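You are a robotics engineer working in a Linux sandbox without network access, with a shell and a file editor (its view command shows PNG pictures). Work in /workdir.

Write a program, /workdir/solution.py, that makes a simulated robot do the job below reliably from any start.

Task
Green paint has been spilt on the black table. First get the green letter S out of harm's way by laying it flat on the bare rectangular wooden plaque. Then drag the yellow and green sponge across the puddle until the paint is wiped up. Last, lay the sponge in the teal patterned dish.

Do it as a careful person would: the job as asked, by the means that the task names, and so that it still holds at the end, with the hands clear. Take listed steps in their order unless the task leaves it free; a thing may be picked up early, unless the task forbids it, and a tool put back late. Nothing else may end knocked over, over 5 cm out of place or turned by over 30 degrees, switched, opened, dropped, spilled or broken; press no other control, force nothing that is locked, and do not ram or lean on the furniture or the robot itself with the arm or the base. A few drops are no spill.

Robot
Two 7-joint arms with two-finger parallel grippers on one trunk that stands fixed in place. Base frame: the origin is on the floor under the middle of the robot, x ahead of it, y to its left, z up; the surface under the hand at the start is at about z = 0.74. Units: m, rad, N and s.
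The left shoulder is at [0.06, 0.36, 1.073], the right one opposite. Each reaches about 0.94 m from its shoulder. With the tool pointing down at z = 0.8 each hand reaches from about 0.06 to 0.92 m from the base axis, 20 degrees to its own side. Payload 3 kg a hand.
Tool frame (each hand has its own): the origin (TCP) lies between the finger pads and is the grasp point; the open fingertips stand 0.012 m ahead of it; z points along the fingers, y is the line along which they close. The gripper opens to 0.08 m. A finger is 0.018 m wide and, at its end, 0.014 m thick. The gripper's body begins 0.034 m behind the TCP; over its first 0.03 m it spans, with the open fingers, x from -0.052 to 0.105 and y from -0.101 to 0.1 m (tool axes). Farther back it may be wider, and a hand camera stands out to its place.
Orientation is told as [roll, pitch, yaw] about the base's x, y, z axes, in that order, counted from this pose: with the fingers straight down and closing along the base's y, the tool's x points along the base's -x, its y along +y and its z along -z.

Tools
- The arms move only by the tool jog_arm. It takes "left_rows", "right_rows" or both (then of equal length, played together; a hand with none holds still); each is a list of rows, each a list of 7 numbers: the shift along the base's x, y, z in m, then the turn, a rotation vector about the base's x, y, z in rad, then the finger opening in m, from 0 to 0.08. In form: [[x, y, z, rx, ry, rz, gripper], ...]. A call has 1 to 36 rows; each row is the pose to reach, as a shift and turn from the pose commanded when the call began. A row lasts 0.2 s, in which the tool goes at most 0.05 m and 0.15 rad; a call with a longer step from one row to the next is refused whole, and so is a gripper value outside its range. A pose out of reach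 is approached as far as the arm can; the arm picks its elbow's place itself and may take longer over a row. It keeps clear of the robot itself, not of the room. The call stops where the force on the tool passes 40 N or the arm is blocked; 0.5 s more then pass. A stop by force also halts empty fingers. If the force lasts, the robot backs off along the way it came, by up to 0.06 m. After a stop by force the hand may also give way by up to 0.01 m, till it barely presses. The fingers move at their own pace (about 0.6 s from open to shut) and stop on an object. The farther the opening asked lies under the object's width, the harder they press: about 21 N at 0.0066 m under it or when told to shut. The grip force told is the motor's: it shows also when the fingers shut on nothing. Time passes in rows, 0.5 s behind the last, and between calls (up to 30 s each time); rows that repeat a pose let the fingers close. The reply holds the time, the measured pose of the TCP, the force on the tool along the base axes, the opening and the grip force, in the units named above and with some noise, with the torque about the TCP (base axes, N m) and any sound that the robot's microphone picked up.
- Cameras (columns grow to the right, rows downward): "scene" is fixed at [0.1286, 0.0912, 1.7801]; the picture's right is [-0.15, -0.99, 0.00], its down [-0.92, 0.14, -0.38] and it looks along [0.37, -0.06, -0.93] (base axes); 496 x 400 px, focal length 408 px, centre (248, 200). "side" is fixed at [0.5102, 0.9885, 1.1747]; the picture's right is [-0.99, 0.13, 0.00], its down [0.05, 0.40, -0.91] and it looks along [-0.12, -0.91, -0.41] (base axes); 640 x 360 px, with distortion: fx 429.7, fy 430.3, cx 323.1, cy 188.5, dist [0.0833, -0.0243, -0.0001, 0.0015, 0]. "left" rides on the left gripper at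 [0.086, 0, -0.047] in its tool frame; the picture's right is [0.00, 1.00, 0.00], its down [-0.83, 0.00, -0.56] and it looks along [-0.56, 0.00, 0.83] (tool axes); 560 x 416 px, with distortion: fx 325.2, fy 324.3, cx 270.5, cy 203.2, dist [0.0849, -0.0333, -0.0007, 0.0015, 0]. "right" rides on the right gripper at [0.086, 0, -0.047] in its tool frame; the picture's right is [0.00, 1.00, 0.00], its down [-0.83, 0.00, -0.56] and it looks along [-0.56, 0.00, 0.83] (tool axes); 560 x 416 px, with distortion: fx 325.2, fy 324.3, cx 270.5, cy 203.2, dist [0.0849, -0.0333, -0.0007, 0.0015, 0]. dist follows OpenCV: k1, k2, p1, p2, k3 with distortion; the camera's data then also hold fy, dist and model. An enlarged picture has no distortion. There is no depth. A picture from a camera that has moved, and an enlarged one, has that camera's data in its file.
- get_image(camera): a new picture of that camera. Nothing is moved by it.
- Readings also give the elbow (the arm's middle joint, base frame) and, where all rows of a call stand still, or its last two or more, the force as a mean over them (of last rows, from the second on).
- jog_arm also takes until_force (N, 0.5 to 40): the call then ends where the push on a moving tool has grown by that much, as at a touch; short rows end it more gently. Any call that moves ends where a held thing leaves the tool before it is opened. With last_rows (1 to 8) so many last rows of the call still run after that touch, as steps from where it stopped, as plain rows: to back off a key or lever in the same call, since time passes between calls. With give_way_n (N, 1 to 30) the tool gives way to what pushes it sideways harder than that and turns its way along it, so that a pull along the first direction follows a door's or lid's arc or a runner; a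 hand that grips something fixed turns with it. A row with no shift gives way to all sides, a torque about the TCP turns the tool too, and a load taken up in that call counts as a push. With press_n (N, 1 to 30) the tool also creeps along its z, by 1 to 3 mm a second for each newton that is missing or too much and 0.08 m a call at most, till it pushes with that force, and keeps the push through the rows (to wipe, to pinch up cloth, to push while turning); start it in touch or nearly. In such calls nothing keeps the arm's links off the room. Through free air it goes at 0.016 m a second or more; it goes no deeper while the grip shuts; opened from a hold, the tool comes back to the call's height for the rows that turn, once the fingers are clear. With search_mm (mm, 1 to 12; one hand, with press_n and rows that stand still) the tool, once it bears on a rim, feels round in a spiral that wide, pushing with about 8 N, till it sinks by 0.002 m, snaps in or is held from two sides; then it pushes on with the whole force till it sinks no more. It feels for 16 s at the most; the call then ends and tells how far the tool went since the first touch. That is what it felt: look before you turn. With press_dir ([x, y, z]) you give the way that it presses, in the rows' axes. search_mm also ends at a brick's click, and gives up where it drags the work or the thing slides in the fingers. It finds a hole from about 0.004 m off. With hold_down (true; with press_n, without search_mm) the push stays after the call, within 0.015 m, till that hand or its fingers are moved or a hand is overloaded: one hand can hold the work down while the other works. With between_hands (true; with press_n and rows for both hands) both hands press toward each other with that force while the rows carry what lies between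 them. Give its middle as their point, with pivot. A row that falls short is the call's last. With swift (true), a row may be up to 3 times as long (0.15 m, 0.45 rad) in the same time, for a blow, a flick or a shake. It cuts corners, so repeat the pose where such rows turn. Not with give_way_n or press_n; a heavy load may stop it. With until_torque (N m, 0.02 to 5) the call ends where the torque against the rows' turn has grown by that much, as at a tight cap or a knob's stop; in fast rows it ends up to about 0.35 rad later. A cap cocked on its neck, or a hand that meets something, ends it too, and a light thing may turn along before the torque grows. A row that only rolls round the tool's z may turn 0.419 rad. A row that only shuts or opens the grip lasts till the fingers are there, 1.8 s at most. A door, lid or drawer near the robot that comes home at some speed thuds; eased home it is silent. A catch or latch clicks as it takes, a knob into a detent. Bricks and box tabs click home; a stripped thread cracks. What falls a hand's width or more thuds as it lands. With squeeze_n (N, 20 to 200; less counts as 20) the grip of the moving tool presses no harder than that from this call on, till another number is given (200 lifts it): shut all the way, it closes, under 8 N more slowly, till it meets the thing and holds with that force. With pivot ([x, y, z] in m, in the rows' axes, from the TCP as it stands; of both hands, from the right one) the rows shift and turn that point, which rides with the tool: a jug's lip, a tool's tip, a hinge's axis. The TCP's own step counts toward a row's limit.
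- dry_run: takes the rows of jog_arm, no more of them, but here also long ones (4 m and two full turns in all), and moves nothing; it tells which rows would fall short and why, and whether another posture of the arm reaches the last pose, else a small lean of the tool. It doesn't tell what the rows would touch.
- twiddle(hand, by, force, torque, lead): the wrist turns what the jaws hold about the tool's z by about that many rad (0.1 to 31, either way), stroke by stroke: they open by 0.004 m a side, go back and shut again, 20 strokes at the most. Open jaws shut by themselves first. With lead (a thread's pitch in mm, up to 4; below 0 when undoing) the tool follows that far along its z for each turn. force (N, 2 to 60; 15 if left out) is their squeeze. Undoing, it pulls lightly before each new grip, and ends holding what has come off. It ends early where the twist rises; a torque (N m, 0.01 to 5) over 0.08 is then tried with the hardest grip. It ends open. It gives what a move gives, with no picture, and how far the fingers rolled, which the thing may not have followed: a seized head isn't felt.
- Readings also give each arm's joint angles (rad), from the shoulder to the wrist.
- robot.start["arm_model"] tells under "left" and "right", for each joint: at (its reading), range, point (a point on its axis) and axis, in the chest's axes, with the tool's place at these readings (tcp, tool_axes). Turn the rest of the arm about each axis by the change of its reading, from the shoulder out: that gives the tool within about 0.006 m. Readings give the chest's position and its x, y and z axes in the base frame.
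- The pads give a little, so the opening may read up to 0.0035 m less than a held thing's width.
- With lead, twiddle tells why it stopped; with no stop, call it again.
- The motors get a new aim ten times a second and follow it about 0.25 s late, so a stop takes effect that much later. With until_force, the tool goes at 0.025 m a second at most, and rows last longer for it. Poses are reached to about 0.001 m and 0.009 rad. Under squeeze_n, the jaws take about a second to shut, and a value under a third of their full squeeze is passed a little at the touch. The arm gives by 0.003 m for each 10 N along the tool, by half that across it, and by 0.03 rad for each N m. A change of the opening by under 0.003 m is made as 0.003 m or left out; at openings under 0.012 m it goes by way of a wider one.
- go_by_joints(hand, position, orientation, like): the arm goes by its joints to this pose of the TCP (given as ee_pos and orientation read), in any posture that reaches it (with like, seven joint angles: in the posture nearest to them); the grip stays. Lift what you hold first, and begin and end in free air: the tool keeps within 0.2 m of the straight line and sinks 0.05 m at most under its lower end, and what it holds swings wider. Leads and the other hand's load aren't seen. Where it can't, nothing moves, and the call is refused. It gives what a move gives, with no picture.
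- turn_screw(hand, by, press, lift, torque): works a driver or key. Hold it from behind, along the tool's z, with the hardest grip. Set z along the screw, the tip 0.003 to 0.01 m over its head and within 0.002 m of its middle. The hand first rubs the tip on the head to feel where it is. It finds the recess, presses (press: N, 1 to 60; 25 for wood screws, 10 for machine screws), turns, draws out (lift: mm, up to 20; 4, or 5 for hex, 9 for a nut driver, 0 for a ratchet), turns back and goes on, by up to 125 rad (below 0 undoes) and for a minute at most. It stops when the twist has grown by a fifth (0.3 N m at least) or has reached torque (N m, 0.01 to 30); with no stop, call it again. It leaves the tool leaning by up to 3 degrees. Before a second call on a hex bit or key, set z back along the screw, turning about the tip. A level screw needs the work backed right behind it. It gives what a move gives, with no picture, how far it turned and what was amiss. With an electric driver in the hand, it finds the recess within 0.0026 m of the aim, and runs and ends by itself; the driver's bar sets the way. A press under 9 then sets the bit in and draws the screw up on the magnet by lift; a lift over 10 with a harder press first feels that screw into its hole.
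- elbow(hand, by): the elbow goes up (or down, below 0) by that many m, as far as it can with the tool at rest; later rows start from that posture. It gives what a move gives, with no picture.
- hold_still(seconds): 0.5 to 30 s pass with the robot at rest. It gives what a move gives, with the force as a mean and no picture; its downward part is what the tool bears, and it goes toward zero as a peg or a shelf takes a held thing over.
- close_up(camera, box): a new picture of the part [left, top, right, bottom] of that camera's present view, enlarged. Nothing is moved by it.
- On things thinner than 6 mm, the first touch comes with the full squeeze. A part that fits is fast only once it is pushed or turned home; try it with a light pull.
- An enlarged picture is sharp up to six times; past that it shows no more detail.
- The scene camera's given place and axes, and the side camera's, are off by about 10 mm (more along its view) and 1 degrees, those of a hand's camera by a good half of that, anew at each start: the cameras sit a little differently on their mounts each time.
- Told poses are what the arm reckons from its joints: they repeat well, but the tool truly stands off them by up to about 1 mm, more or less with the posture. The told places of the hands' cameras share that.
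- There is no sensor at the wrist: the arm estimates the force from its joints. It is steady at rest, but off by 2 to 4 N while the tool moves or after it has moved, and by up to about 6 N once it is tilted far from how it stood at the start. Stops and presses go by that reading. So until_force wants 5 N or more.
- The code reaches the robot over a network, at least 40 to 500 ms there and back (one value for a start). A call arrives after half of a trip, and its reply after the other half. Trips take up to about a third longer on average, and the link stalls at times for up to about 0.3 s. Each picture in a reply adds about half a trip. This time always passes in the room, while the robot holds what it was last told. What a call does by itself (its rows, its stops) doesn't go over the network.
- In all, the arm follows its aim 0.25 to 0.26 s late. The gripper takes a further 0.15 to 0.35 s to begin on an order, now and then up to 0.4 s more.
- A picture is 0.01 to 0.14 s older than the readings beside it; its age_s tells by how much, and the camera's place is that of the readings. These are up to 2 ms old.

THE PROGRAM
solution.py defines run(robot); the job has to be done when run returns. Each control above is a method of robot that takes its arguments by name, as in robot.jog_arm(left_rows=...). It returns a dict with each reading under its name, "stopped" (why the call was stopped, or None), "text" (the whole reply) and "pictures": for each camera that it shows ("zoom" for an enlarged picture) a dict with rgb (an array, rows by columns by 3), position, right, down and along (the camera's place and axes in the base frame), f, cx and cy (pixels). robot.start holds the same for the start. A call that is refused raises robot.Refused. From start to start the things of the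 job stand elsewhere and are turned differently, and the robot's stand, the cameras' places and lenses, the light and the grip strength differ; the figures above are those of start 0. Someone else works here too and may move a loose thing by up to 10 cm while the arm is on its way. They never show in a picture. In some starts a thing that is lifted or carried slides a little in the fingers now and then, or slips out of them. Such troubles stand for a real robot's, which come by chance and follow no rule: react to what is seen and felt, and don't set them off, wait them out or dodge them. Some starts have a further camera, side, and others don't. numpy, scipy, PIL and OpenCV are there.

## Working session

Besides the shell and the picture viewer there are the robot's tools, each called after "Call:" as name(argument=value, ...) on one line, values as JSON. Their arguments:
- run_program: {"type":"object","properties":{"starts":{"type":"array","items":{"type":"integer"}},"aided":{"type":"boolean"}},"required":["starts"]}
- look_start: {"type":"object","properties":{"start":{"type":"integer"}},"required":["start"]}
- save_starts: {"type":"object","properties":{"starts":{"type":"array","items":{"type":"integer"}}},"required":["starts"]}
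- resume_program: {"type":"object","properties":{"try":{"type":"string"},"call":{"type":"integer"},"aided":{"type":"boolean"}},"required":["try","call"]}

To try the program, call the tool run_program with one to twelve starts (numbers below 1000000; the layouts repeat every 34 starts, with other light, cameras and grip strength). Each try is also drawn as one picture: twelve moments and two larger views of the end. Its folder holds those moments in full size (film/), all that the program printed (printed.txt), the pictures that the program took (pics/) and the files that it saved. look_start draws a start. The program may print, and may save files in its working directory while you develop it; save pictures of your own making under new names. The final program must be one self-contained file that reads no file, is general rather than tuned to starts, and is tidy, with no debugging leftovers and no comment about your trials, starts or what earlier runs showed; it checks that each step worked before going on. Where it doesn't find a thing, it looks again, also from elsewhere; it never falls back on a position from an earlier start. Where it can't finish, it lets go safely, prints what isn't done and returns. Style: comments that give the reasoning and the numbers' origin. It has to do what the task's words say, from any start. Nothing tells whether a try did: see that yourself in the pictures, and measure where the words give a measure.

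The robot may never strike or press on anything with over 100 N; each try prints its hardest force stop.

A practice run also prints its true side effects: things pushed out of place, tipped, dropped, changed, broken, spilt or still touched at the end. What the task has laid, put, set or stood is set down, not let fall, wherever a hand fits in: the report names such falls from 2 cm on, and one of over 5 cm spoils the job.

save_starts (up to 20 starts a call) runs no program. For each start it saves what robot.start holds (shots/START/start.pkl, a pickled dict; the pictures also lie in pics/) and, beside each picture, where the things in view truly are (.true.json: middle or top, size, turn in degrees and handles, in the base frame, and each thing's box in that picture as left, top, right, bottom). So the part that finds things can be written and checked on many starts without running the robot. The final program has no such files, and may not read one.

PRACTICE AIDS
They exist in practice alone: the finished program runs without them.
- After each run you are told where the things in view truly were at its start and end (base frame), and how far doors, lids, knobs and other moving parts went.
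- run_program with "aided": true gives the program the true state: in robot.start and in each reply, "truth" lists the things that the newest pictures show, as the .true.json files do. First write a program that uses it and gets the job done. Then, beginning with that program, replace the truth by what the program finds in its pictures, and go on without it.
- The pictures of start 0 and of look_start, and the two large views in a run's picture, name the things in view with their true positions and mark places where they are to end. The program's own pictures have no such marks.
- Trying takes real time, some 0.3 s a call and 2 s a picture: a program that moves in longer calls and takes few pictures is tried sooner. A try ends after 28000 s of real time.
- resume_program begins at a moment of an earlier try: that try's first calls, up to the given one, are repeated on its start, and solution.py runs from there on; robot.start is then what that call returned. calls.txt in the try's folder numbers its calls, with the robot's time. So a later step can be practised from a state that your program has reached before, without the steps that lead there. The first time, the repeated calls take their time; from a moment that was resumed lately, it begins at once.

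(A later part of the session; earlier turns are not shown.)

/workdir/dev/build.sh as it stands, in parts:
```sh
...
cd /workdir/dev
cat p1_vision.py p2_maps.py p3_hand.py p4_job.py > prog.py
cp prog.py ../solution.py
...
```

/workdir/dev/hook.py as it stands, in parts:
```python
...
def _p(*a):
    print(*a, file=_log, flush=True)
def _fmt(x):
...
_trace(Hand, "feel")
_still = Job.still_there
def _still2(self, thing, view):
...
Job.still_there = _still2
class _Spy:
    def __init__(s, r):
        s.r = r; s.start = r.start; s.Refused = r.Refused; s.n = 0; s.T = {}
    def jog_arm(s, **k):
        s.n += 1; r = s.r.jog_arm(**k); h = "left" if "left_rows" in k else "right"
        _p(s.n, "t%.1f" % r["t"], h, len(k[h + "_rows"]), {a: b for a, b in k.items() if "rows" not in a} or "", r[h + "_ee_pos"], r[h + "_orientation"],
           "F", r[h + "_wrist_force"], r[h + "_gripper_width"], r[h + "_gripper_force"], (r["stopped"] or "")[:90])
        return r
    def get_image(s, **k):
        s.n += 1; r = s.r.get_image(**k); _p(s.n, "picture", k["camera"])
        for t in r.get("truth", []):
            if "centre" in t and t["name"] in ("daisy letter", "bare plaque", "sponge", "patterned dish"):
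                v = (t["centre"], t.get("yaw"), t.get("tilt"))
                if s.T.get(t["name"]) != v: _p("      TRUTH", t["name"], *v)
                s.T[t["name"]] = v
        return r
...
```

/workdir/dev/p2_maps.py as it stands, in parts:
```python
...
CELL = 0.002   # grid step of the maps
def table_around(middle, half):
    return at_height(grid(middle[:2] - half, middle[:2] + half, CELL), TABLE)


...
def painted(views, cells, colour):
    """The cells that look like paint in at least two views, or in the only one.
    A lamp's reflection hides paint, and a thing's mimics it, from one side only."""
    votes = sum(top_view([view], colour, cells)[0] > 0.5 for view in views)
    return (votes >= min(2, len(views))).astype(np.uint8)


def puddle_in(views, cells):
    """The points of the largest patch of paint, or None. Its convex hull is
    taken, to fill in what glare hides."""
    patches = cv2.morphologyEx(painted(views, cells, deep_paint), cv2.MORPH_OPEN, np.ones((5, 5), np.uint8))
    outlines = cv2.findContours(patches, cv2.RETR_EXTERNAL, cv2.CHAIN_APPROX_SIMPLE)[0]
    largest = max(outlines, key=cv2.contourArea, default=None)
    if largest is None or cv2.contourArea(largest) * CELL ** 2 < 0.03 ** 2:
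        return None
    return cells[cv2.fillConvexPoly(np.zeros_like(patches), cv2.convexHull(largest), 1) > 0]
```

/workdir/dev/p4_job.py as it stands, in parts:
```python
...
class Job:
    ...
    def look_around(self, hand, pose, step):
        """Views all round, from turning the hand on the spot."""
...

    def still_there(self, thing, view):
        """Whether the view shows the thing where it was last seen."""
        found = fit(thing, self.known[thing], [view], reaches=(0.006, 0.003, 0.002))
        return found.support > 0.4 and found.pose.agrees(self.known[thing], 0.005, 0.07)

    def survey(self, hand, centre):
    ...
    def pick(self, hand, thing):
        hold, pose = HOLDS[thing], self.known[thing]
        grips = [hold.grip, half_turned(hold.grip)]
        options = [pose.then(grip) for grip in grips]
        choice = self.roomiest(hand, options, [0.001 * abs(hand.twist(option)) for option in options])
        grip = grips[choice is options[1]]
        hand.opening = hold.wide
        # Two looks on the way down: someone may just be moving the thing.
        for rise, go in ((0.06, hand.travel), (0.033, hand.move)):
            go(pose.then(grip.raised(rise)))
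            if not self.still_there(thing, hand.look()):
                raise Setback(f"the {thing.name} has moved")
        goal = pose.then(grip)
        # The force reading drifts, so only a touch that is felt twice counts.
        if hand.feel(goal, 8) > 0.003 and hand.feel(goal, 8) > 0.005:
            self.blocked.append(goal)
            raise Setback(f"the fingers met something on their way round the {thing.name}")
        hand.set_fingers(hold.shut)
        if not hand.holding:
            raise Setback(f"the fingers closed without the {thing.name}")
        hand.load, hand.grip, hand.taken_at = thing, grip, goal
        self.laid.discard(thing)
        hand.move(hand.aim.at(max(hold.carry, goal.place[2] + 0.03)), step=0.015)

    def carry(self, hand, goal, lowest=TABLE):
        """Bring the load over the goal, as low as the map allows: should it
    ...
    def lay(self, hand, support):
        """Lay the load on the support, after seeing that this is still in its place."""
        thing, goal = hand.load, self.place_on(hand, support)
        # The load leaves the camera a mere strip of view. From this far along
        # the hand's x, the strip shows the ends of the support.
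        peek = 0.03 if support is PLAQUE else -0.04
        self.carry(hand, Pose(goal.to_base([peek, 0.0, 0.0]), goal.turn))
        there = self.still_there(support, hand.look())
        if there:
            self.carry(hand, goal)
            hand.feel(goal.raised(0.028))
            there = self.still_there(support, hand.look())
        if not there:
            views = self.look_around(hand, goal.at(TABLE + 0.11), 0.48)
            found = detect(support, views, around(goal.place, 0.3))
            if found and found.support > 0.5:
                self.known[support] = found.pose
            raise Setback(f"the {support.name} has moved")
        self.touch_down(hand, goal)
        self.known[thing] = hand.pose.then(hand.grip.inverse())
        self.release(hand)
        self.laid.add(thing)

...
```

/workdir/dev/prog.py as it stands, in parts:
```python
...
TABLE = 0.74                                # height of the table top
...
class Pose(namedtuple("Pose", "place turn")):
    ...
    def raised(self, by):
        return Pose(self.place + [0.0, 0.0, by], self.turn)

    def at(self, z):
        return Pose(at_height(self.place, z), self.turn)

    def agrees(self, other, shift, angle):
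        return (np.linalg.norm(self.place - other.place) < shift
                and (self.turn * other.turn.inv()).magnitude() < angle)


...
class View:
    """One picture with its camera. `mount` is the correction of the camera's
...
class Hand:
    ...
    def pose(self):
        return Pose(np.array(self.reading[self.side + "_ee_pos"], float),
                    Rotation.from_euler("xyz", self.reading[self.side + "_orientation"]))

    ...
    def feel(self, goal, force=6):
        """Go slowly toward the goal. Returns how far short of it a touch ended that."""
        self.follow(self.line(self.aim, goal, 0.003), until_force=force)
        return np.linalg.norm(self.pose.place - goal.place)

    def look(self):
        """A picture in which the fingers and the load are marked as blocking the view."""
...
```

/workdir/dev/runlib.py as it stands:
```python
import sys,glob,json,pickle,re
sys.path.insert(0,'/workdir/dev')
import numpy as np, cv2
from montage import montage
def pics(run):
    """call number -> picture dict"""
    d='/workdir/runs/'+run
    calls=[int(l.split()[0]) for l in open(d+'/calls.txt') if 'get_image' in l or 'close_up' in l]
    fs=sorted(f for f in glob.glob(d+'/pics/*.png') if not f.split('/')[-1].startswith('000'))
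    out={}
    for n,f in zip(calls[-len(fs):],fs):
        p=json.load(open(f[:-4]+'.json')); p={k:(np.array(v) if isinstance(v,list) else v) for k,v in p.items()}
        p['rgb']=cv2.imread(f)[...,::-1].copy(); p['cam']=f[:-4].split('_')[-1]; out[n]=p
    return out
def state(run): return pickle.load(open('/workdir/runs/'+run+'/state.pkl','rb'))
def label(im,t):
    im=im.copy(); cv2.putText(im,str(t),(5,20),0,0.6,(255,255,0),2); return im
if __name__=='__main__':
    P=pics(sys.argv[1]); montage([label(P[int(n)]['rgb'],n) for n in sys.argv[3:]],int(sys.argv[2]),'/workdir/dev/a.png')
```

View /workdir/dev/a.png

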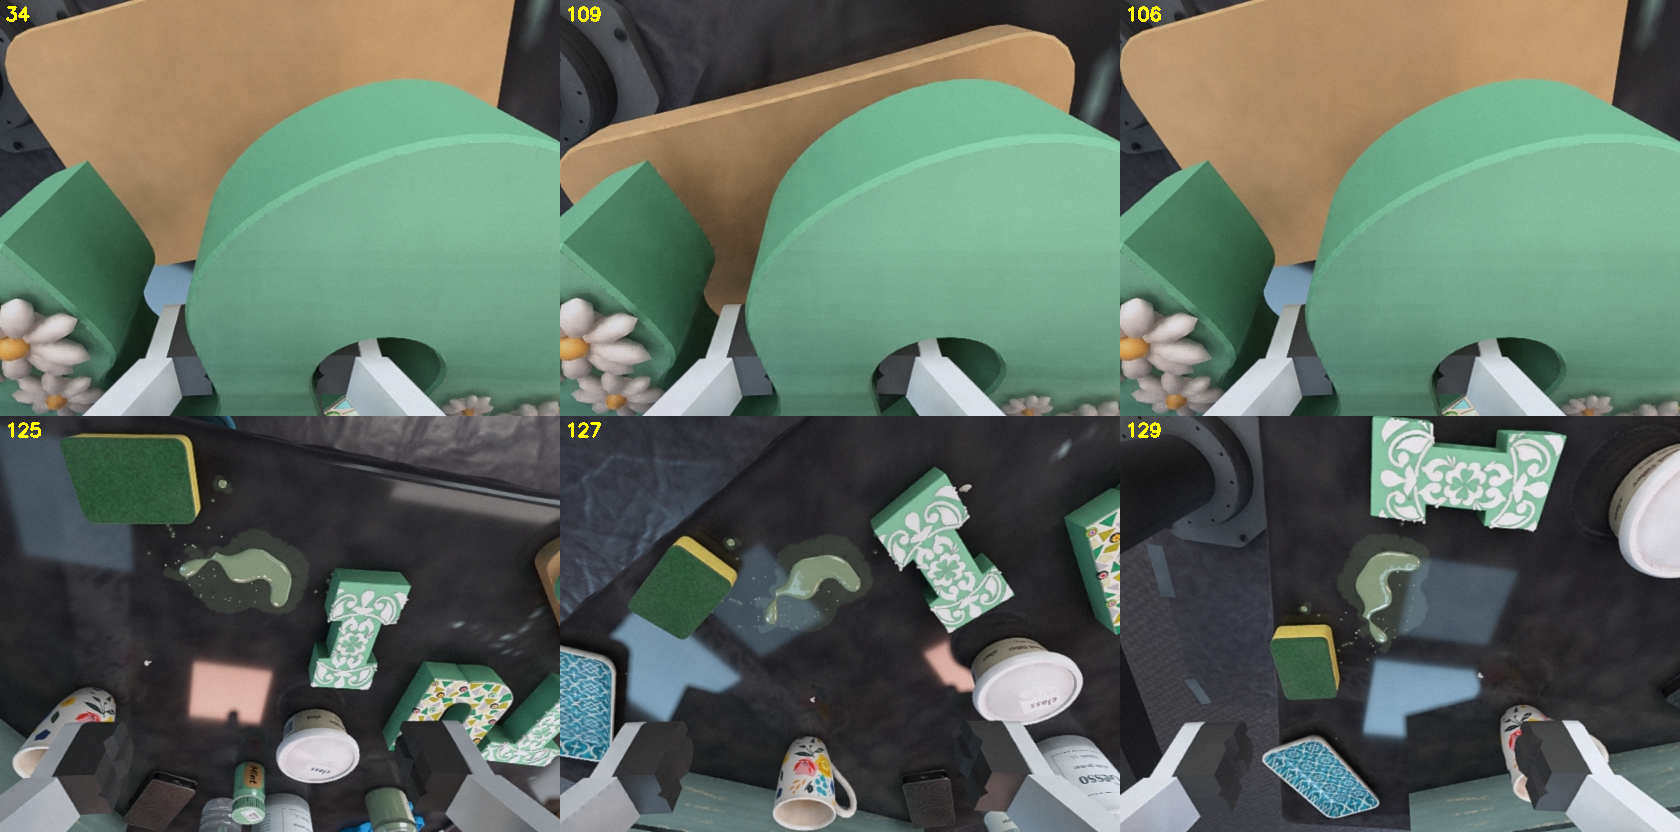

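```bash
cd /workdir/dev; cut -c1-150 ../runs/009_start3/dev_log.txt | grep -v "^[0-9]* t.*left 8 " | grep -v "TRUTH daisy letter .* 0.84" | awk '!/picture/ || 1' | head -150
```

```text
1 t3.2 left 12  [0.4494, 0.6005, 1.0503] [0.0, 0.0, 0.0] F [1.4, -1.0, -0.9] 0.08 0.0 
2 t6.8 right 13  [0.4495, -0.6003, 1.0506] [0.0, -0.002, 0.002] F [1.2, 1.8, -0.5] 0.08 0.1 
3 picture scene
      TRUTH daisy letter [0.638, 0.024, 0.758] -90.0 0
      TRUTH bare plaque [0.405, 0.422, 0.749] 179.0 0
      TRUTH sponge [0.372, -0.119, 0.756] None None
      TRUTH patterned dish [0.4, -0.325, 0.75] 102.0 0
4 t12.2 left 16  [0.5578, 0.0535, 0.9997] [0.0, -0.002, -0.105] F [-1.1, -0.3, -0.9] 0.08 0.2 
5 picture left
6 t16.7 left 13  [0.6088, 0.0666, 0.9505] [0.0, 0.003, -1.025] F [1.2, -2.1, -1.3] 0.08 0.1 
7 picture left
8 t21.4 left 14  [0.6416, 0.046, 0.9003] [-0.002, -0.002, -1.922] F [-0.6, 0.2, -1.1] 0.08 0.0 
9 picture left
   measure . left letter S [0.6291 0.0458 0.74  ] -> Fit(P(0.6382 0.0241 0.7400 y0.3 t0.0) s0.82 e2.33)
10 t30.1 left 32  [0.3392, 0.4244, 0.9804] [-0.004, -0.002, 0.469] F [0.7, -2.3, -0.1] 0.08 0.0 
11 picture left
12 t35.9 left 20  [0.3874, 0.4508, 0.9305] [-0.002, 0.0, -1.026] F [0.5, 1.1, 0.8] 0.08 0.1 
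13 picture left
   measure . left plaque [0.3941 0.4515 0.74  ] -> Fit(P(0.4055 0.4219 0.7400 y-1.2 t0.0) s0.81 e1.62)
   roomiest . left [P(0.6352 0.0241 0.7620 y-103.7 t0.0), P(0.6352 0.0241 0.7620 y76.3 t0.0)] [0.0005, 0.0026] -> P(0.6352 0.0241 0.7620 y-103.7 t0.0)
14 t41.4 left 18  [0.635, 0.0237, 0.8227] [-0.002, 0.0, -1.808] F [-0.5, -1.0, -0.1] 0.0359 0.2 
15 picture left
      TRUTH daisy letter [0.717, 0.012, 0.758] -90.0 0
   still_there letter S False Fit(P(0.6421 0.0188 0.7400 y1.1 t0.0) s0.07 e0.05)
   pick . left letter S RAISED the letter S has moved
16 t43.5 left 2  [0.635, 0.0242, 0.8402] [-0.003, 0.0, -1.808] F [1.2, -0.9, -1.6] 0.0359 0.2 
17 t45.6 left 3  [0.6349, 0.0239, 0.84] [-0.003, 0.0, -1.808] F [1.1, -1.1, -2.0] 0.0798 0.1 
18 t51.1 left 23  [0.5804, 0.044, 0.9805] [0.0, -0.004, -0.328] F [1.9, -0.4, -1.3] 0.0798 0.1 
19 picture left
20 t56.8 left 19  [0.7214, 0.0442, 0.9315] [0.0, -0.002, -1.686] F [0.8, -0.2, -0.3] 0.0798 0.0 
21 picture left
   measure . left letter S [0.6382 0.0241 0.74  ] -> Fit(P(0.7172 0.0119 0.7400 y0.4 t0.0) s0.84 e1.49)
22 t64.8 left 27  [0.3481, 0.4006, 0.9787] [-0.003, 0.005, 0.379] F [-0.1, -2.5, -0.9] 0.0798 0.2 
23 picture left
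24 t70.4 left 19  [0.388, 0.4498, 0.9299] [0.001, -0.005, -1.024] F [0.6, 0.0, 1.1] 0.0798 0.0 
25 picture left
   measure . left plaque [0.4055 0.4219 0.74  ] -> Fit(P(0.4054 0.4218 0.7400 y-1.2 t0.0) s0.77 e1.54)
   roomiest . left [P(0.7142 0.0118 0.7620 y-103.6 t0.0), P(0.7142 0.0118 0.7620 y76.4 t0.0)] [0.0005, 0.0026] -> P(0.7142 0.0118 0.7620 y-103.6 t0.0)
26 t76.1 left 19  [0.7151, 0.0111, 0.8216] [0.003, -0.005, -1.812] F [-0.5, 0.3, 0.4] 0.0359 0.0 
27 picture left
   still_there letter S True Fit(P(0.7173 0.0118 0.7400 y0.2 t0.0) s0.59 e0.41)
28 t77.9 left 1  [0.7146, 0.0117, 0.7965] [0.005, -0.005, -1.812] F [-0.6, -1.1, -0.4] 0.0359 0.0 
29 picture left
   still_there letter S True Fit(P(0.7171 0.0121 0.7400 y0.1 t0.0) s0.56 e0.26)
30 t82.2 left 12 {'until_force': 8} [0.7145, 0.0111, 0.7628] [0.003, -0.005, -1.812] F [0.5, -0.5, 1.2] 0.0357 0.1 
   feel left P(0.7142 0.0118 0.7620 y-103.6 t0.0) 8 -> 0.0011
31 t84.4 left 3  [0.7144, 0.0112, 0.7622] [0.001, -0.005, -1.812] F [-1.0, 0.0, -1.2] 0.0276 22.4 
32 t86.4 left 5  [0.7144, 0.0118, 0.8301] [0.001, -0.005, -1.812] F [1.8, -1.6, -3.1] 0.0276 21.6 
   pick . left letter S -> None
   roomiest . left [P(0.4024 0.4218 0.7800 y-105.2 t0.0), P(0.4084 0.4217 0.7800 y74.8 t0.0)] [0.0006, 0.0010] -> P(0.4024 0.4218 0.7800 y-105.2 t0.0)
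33 t91.8 left 22  [0.3945, 0.392, 0.8297] [0.004, -0.005, -1.836] F [0.2, -0.3, -3.8] 0.0271 22.4 
34 picture left
      TRUTH daisy letter [0.397, 0.394, 0.822] -90.0 0
   still_there plaque True Fit(P(0.4078 0.4208 0.7400 y-1.1 t0.0) s0.69 e0.08)
35 t94.4 left 4  [0.4025, 0.4215, 0.8299] [0.003, -0.005, -1.841] F [0.6, -0.9, -3.3] 0.0271 21.9 
   feel left P(0.4024 0.4218 0.8080 y-105.2 t0.0) -> 0.0004
37 picture left
      TRUTH daisy letter [0.405, 0.424, 0.8] -90.0 0
   still_there plaque False Fit(P(0.4108 0.4219 0.7400 y-1.2 t0.0) s1.00 e0.13)
38 t102.2 left 17  [0.4023, 0.4212, 0.8504] [0.005, -0.003, -3.005] F [-0.5, -2.2, -2.4] 0.0271 22.2 
39 picture left
41 picture left
43 picture left
45 picture left
47 picture left
49 picture left
51 picture left
53 picture left
55 picture left
57 picture left
59 picture left
   lay . left plaque RAISED the plaque has moved
   roomiest . left [P(0.4034 0.4222 0.7800 y-105.3 t0.0), P(0.4094 0.4220 0.7800 y74.7 t0.0)] [0.0006, 0.0010] -> P(0.4034 0.4222 0.7800 y-105.3 t0.0)
60 t144.8 left 36  [0.3974, 0.3977, 0.8503] [0.002, -0.004, -1.162] F [0.0, -0.6, -2.4] 0.0271 22.0 
61 t147.7 left 9  [0.3954, 0.3929, 0.8302] [0.002, -0.005, -1.833] F [-0.3, -0.5, -3.3] 0.0271 22.5 
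62 picture left
      TRUTH daisy letter [0.398, 0.395, 0.822] -90.0 0
   still_there plaque True Fit(P(0.4076 0.4212 0.7400 y-0.9 t0.0) s0.69 e0.08)
63 t150.1 left 4  [0.4037, 0.422, 0.8299] [0.0, -0.005, -1.841] F [0.3, -1.2, -3.9] 0.0269 21.4 
   feel left P(0.4034 0.4222 0.8080 y-105.3 t0.0) -> 0.0006
65 picture left
      TRUTH daisy letter [0.407, 0.424, 0.8] -90.0 0
   still_there plaque True Fit(P(0.4109 0.4217 0.7400 y-1.2 t0.0) s1.00 e0.12)
66 t156.6 left 14 {'until_force': 6} [0.4041, 0.4218, 0.7839] [0.0, -0.002, -1.84] F [0.0, -0.6, -2.2] 0.0271 21.6 stopped in row 11 (left hand): the 
   feel left P(0.4034 0.4222 0.7680 y-105.3 t0.0) -> 0.0159
   touch_down . left P(0.4034 0.4222 0.7800 y-105.3 t0.0) -> None
67 t158.6 left 3  [0.404, 0.4218, 0.7839] [0.0, -0.002, -1.84] F [0.3, -0.8, -0.1] 0.0331 0.0 
68 t160.5 left 5  [0.4034, 0.4218, 0.8187] [0.0, -0.002, -1.84] F [0.4, -0.9, -1.5] 0.0331 0.2 
69 t162.9 left 3  [0.4035, 0.4218, 0.8186] [0.0, -0.002, -1.84] F [0.4, -0.9, -1.6] 0.0798 0.0 
70 t164.4 left 3  [0.4033, 0.4215, 0.8589] [0.0, -0.002, -1.84] F [0.7, -0.3, -2.6] 0.0798 0.0 
   release left -> None
   lay . left plaque -> None
71 t171.7 left 31  [0.3499, 0.3989, 0.9798] [0.005, -0.005, 0.374] F [0.4, -2.3, -1.7] 0.0798 0.1 
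72 picture left
      TRUTH daisy letter [0.407, 0.424, 0.776] -90.0 0
73 t177.4 left 19  [0.3926, 0.4569, 0.9299] [0.002, -0.005, -1.006] F [-1.0, -1.9, 1.4] 0.0798 0.1 
74 picture left
   measure . left letter S [0.4071 0.4217 0.7619] -> Fit(P(0.4071 0.4238 0.7580 y0.8 t0.0) s0.89 e1.71)
75 t183.8 left 19  [0.3497, 0.3999, 0.9796] [0.003, 0.0, 0.379] F [0.5, 0.0, -0.2] 0.0798 0.0 
76 picture left
77 t189.3 left 19  [0.3881, 0.4506, 0.9303] [0.006, -0.002, -1.023] F [0.4, -0.7, -0.3] 0.0798 0.0 
78 picture left
   measure . left plaque [0.4064 0.4221 0.74  ] -> Fit(P(0.4058 0.4216 0.7400 y-1.4 t0.0) s0.81 e0.62)
79 t194.4 left 15  [0.4495, 0.6001, 1.0496] [0.001, -0.002, -0.004] F [0.2, -2.3, -2.0] 0.0798 0.1 
80 t198.6 left 16  [0.382, 0.0475, 1.0103] [0.004, 0.0, 0.035] F [1.0, -1.4, -0.5] 0.0798 0.1 
81 picture left
82 t202.7 left 12  [0.4035, 0.1038, 1.0097] [0.002, 0.0, -0.755] F [1.6, -2.7, 1.0] 0.0798 0.1 
83 picture left
84 t206.9 left 12  [0.4586, 0.1279, 1.0096] [0.0, 0.0, -1.56] F [-0.7, -1.1, -1.3] 0.0798 0.1 
85 picture left
86 t211.2 left 13  [0.4054, 0.0819, 1.0599] [0.005, 0.0, -0.68] F [1.3, 0.0, -1.3] 0.0798 0.0 
87 picture left
88 t213.7 left 4  [0.3895, 0.1587, 1.0602] [0.003, -0.002, -0.682] F [1.0, -3.1, -1.6] 0.0798 0.1 
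89 picture left
90 t216.4 left 5  [0.3271, 0.0805, 1.0596] [0.005, 0.0, -0.682] F [1.0, -0.1, -0.6] 0.0798 0.0 
91 picture left
92 t223.5 left 16  [0.4493, 0.6008, 1.05] [0.002, -0.002, 0.001] F [-0.3, -0.8, -2.3] 0.0798 0.0 
   find_puddle . -> None
93 t227.2 right 12  [0.2531, -0.2734, 1.12] [-0.002, 0.002, -0.234] F [2.7, 3.1, -0.9] 0.08 0.0 
94 picture right
95 t231.3 right 12  [0.3045, -0.3871, 1.0697] [0.005, -0.002, 0.608] F [2.7, 2.1, 0.1] 0.08 0.1 
96 picture right
97 t235.7 right 13  [0.3904, -0.4112, 1.02] [0.002, -0.002, 1.492] F [2.1, 2.9, 0.3] 0.08 0.1 
98 picture right
   measure . right dish [ 0.3875 -0.3048  0.74  ] -> Fit(P(0.4004 -0.3244 0.7400 y102.0 t0.0) s0.92 e2.77)
99 t241.5 right 19  [0.4303, -0.3212, 1.1699] [-0.004, -0.004, 0.108] F [1.5, 2.2, -1.0] 0.08 0.0 
100 picture right
101 t243.9 right 4  [0.365, -0.2781, 1.17] [-0.004, -0.002, 0.106] F [2.9, 2.3, 0.3] 0.08 0.0 
102 picture right
103 t246.7 right 5  [0.375, -0.3771, 1.1702] [-0.002, 0.0, 0.108] F [3.8, 2.5, -0.2] 0.08 0.0 
104 picture right
105 t252.3 right 10  [0.3072, -0.1294, 0.9796] [-0.001, -0.004, 0.513] F [2.3, 0.9, 0.9] 0.08 0.2 
106 picture right
107 t257.8 right 18  [0.3821, -0.1499, 0.9307] [0.002, -0.002, 1.861] F [2.2, 1.0, -0.5] 0.08 0.0 
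108 picture right
   measure . right sponge [ 0.3607 -0.0993  0.74  ] -> Fit(P(0.3727 -0.1178 0.7400 y97.0 t0.0) s0.96 e1.93)
   roomiest . right [P(0.3727 -0.1178 0.7660 y97.0 t0.0), P(0.3727 -0.1178 0.7660 y-83.0 t0.0)] [0.0002, 0.0029] -> P(0.3727 -0.1178 0.7660 y97.0 t0.0
109 t261.4 right 7  [0.3721, -0.1174, 0.826] [-0.002, 0.002, 1.695] F [2.2, 2.4, -1.1] 0.0759 0.0 
110 picture right
   still_there sponge True Fit(P(0.3718 -0.1174 0.7400 y96.7 t0.0) s0.96 e0.96)
111 t263.3 right 1  [0.3722, -0.1178, 0.7994] [-0.002, 0.0, 1.695] F [2.0, 2.3, -0.4] 0.0759 0.0 
112 picture right
   still_there sponge True Fit(P(0.3718 -0.1173 0.7400 y96.7 t0.0) s0.69 e0.55)
113 t267.3 right 11 {'until_force': 8} [0.3721, -0.1177, 0.7659] [-0.003, 0.002, 1.696] F [2.4, 2.9, -1.8] 0.0759 0.1 
   feel right P(0.3727 -0.1178 0.7660 y97.0 t0.0) 8 -> 0.0006
114 t269.9 right 3  [0.3724, -0.1173, 0.7664] [-0.003, 0.0, 1.696] F [2.5, 2.7, 0.6] 0.0405 7.9 
115 t271.4 right 3  [0.3719, -0.1177, 0.7998] [-0.003, 0.0, 1.696] F [3.5, 1.6, -0.9] 0.0403 6.5 
   pick . right sponge -> None
   plan_stroke . arr(1992, 3) -> [P(0.3943 0.0936 0.7660 y45.0 t0.0), P(0.5289 -0.0410 0.7660 y45.0 t0.0), arr(1992,)]
116 t275.1 right 13  [0.3936, 0.0932, 0.8] [-0.005, -0.003, 0.787] F [1.8, 1.3, 0.3] 0.0403 5.9 
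```

View /workdir/runs/009_start0/film.png

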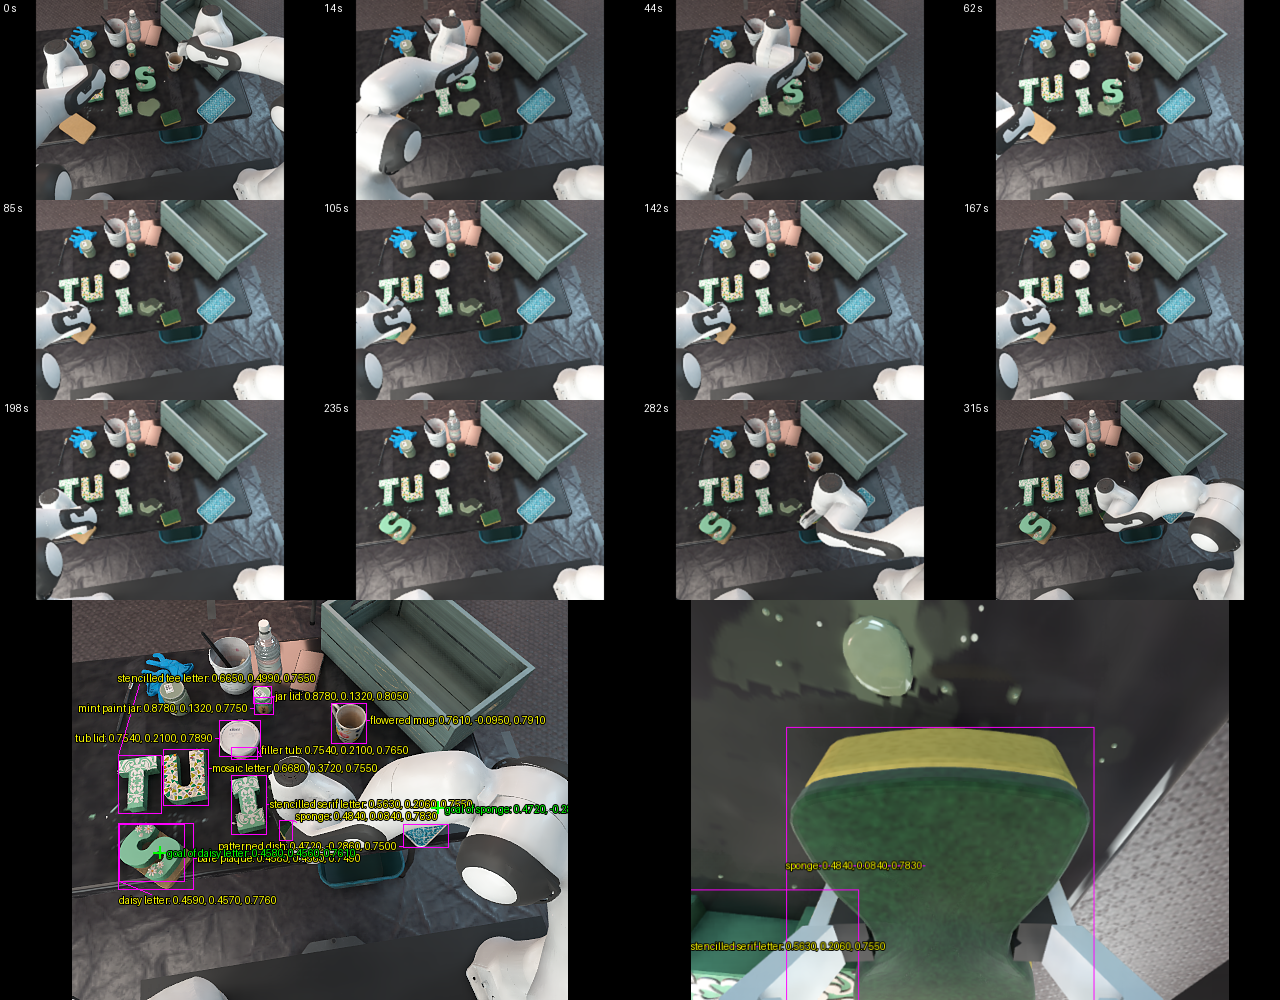

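```bash
cd /workdir/dev; python - <<'E'
p=open('p2_maps.py').read()
old=p[p.index('def puddle_in'):]
new='''def puddle_in(views, cells):
    """The points of the patch with the most deep paint, or None. Its convex
    hull is taken, to fill in what glare hides."""
    patches = cv2.morphologyEx(painted(views, cells, paint), cv2.MORPH_OPEN, np.ones((3, 3), np.uint8))
    labels = cv2.connectedComponents(patches)[1]
    depth = np.bincount(labels.ravel(), (patches * painted(views, cells, deep_paint)).ravel())
    if depth.max() * CELL ** 2 < 0.02 ** 2:
        return None
    hull = cv2.convexHull(cv2.findNonZero((labels == depth.argmax()).astype(np.uint8)))
    return cells[cv2.fillConvexPoly(np.zeros_like(patches), hull, 1) > 0]
'''
p=p.replace(old,new); open('p2_maps.py','w').write(p)
p=open('p4_job.py').read()
p=p.replace('''    def still_there(self, thing, view):
        """Whether the view shows the thing where it was last seen."""
        found = fit(thing, self.known[thing], [view], reaches=(0.006, 0.003, 0.002))
        return found.support > 0.4 and found.pose.agrees(self.known[thing], 0.005, 0.07)
''','''    def still_there(self, hand, thing, tolerance):
        """Whether the hand sees the thing where it was last seen."""
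        found = fit(thing, self.known[thing], [hand.look()], reaches=(0.006, 0.003, 0.002))
        return found.support > 0.4 and found.pose.agrees(self.known[thing], tolerance, 15 * tolerance)
''')
p=p.replace("if not self.still_there(thing, hand.look()):","if not self.still_there(hand, thing, 0.005):")
old=p[p.index("        # The load leaves the camera a mere strip"):p.index("            views = self.look_around(hand, goal.at(TABLE + 0.11)")]
new='''        self.carry(hand, goal)
        hand.feel(goal.raised(0.028))
        # The load leaves the camera a mere strip of view, so the fit is rough.
        if not self.still_there(hand, support, 0.012):
'''
p=p.replace(old,new)
open('p4_job.py','w').write(p)
p=open('hook.py').read()
old=p[p.index('_still = Job.still_there'):p.index('class _Spy')]
new='''_fit = fit
def fit(thing, pose, views, free=False, reaches=(0.012, 0.007, 0.004, 0.002)):
    r = _fit(thing, pose, views, free, reaches)
    if reaches == (0.006, 0.003, 0.002): _p("   still?", thing.name, _fmt(r), "shift %.4f" % np.linalg.norm(r.pose.place - pose.place))
    return r
'''
p=p.replace(old,new); open('hook.py','w').write(p)
E
./build.sh dev; cat > t_x.py <<'E'
from runlib import *
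from prog import *
for run,ns in (('009_start0',(125,127,129)),('009_start3',(81,83,85))):
    P=pics(run); st=state(run)
    V=[View(P[n],st['left']) for n in ns]
    cells=table_around(st['puddle'],.16)
    print(len(puddle_in(V,cells)))
E
python t_x.py; python t_held.py | tail -1
```

```text
1061 prog.py
2678
2508
([-0.045, -0.111], 2757) ([-0.029, -0.131], 2840) ([-0.045, -0.152], 1624) ([-0.053, -0.105], 2878) ([-0.034, -0.126], 2696) ([-0.033, -0.129], 2707) ([-0.055, -0.124], 2726) ([-0.044, -0.12], 2709) ([-0.043, -0.134], 2843) ([-0.044, -0.116], 2847) ([-0.04, -0.128], 2765) ([-0.033, -0.144], 2715) ([-0.047, -0.141], 2799) ([-0.025, -0.127], 2509) ([-0.034, -0.136], 2803) ([-0.065, -0.142], 2450) ([-0.015, -0.133], 2653) ([-0.047, -0.13], 2906) ([-0.04, -0.13], 2763) ([-0.045, -0.129], 2844) ([-0.027, -0.153], 1502) ([-0.027, -0.144], 2845) ([-0.029, -0.138], 2168) ([-0.047, -0.115], 2805) ([-0.023, -0.143], 2920) ([-0.05, -0.141], 2812) ([-0.035, -0.15], 2598) ([-0.041, -0.121], 2772) ([0.002, -0.153], 2061) ([-0.036, -0.123], 2739) ([-0.029, -0.126], 2026) ([-0.051, -0.123], 2806) ([-0.012, -0.141], 2819) ([-0.013, -0.122], 2422) 
```

Call:
run_program(starts=[0,4], aided=true)

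```text
start 0: the program ran to its end; ended at 504 s after 208 calls; force stops 0; side effects: none; picture: runs/010_start0/film.png
truly, at the start (base frame, m): daisy letter middle [0.688, 0.074, 0.758], turned -90.0 degrees; bare plaque middle [0.458, 0.456, 0.749], turned 49.0 degrees; sponge middle [0.438, -0.03, 0.756]; patterned dish top [0.472, -0.286, 0.745], turned -56.0 degrees; flowered mug middle [0.761, -0.095, 0.791], turned -154.0 degrees; mosaic letter middle [0.668, 0.372, 0.755], turned -90.0 degrees; filler crumb middle [0.519, 0.252, 0.741], turned -90.0 degrees; stencilled serif letter middle [0.563, 0.206, 0.755], turned -90.0 degrees; filler crumb middle [0.662, -0.032, 0.741], turned -39.0 degrees; stencilled tee letter middle [0.665, 0.499, 0.755], turned -90.0 degrees; tub lid middle [0.754, 0.21, 0.789], turned -144.0 degrees; patterned dish middle [0.472, -0.286, 0.75], turned -56.0 degrees; filler tub middle [0.754, 0.21, 0.765], turned -144.0 degrees; painted crate middle [0.93, -0.339, 0.829], turned -150.0 degrees; filler crumb middle [0.586, 0.589, 0.741], turned 14.0 degrees; jar lid middle [0.917, 0.384, 0.819], turned -155.0 degrees
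truly, at the end (base frame, m): daisy letter middle [0.458, 0.457, 0.776], turned -39.0 degrees; bare plaque middle [0.458, 0.456, 0.749], turned 49.0 degrees; sponge middle [0.472, -0.286, 0.761]; patterned dish top [0.472, -0.286, 0.745], turned -56.0 degrees; stencilled tee letter middle [0.665, 0.499, 0.755], turned -90.0 degrees; mosaic letter middle [0.668, 0.372, 0.755], turned -90.0 degrees; patterned dish middle [0.472, -0.286, 0.75], turned -56.0 degrees
truly, parts that move: phone cover turns from 0 (shut) to 175 (open) degrees: -0 at the start, -0 to -0 on the way, -0 at the end
the letter S has moved
paint left: 11.2 cm2
paint left: 0.0 cm2
the dish has moved
the right hand does not reach there
the right hand fell short of its goal: out of reach
the right hand fell short of its goal: out of reach
the right hand fell short of its goal: out of reach
the right hand fell short of its goal: out of reach
the right hand fell short of its goal: out of reach
Not done: the sponge is not in the dish

start 4: the program ran to its end; ended at 1210 s after 471 calls; force stops 0; side effects: none; picture: runs/010_start4/film.png
truly, at the start (base frame, m): daisy letter middle [0.688, 0.024, 0.758], turned -90.0 degrees; bare plaque middle [0.467, 0.421, 0.749], turned -109.0 degrees; sponge middle [0.511, -0.165, 0.756]; patterned dish top [0.471, -0.422, 0.745], turned 107.0 degrees; stencilled serif letter middle [0.563, 0.157, 0.755], turned -90.0 degrees; filler crumb middle [0.519, 0.202, 0.741], turned -90.0 degrees; tub lid middle [0.754, 0.161, 0.789], turned -144.0 degrees; mosaic letter middle [0.668, 0.323, 0.755], turned -90.0 degrees; patterned dish middle [0.471, -0.422, 0.75], turned 107.0 degrees; flowered mug middle [0.761, -0.145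, 0.791], turned -154.0 degrees; filler tub middle [0.754, 0.161, 0.765], turned -144.0 degrees; filler crumb middle [0.662, -0.082, 0.741], turned -39.0 degrees; jar lid middle [0.878, 0.083, 0.805], turned -97.0 degrees; stencilled tee letter middle [0.665, 0.449, 0.755], turned -90.0 degrees; mint paint jar middle [0.878, 0.083, 0.775], turned -97.0 degrees
truly, at the end (base frame, m): daisy letter middle [0.466, 0.421, 0.776], turned -16.0 degrees; bare plaque middle [0.467, 0.421, 0.749], turned -109.0 degrees; sponge middle [0.473, -0.421, 0.761]; patterned dish top [0.471, -0.422, 0.745], turned 108.0 degrees; patterned dish middle [0.471, -0.422, 0.75], turned 108.0 degrees; stencilled tee letter middle [0.665, 0.449, 0.755], turned -90.0 degrees
truly, parts that move: phone cover turns from 0 (shut) to 175 (open) degrees: -0 at the start, -0 to -0 on the way, -0 at the end
paint left: 10.0 cm2
paint left: 0.0 cm2
the sponge was not found
the sponge was not found
the sponge was not found
the sponge was not found
the sponge was not found
the sponge was not found
the sponge was not found
Not done: the sponge is not in the dish
```

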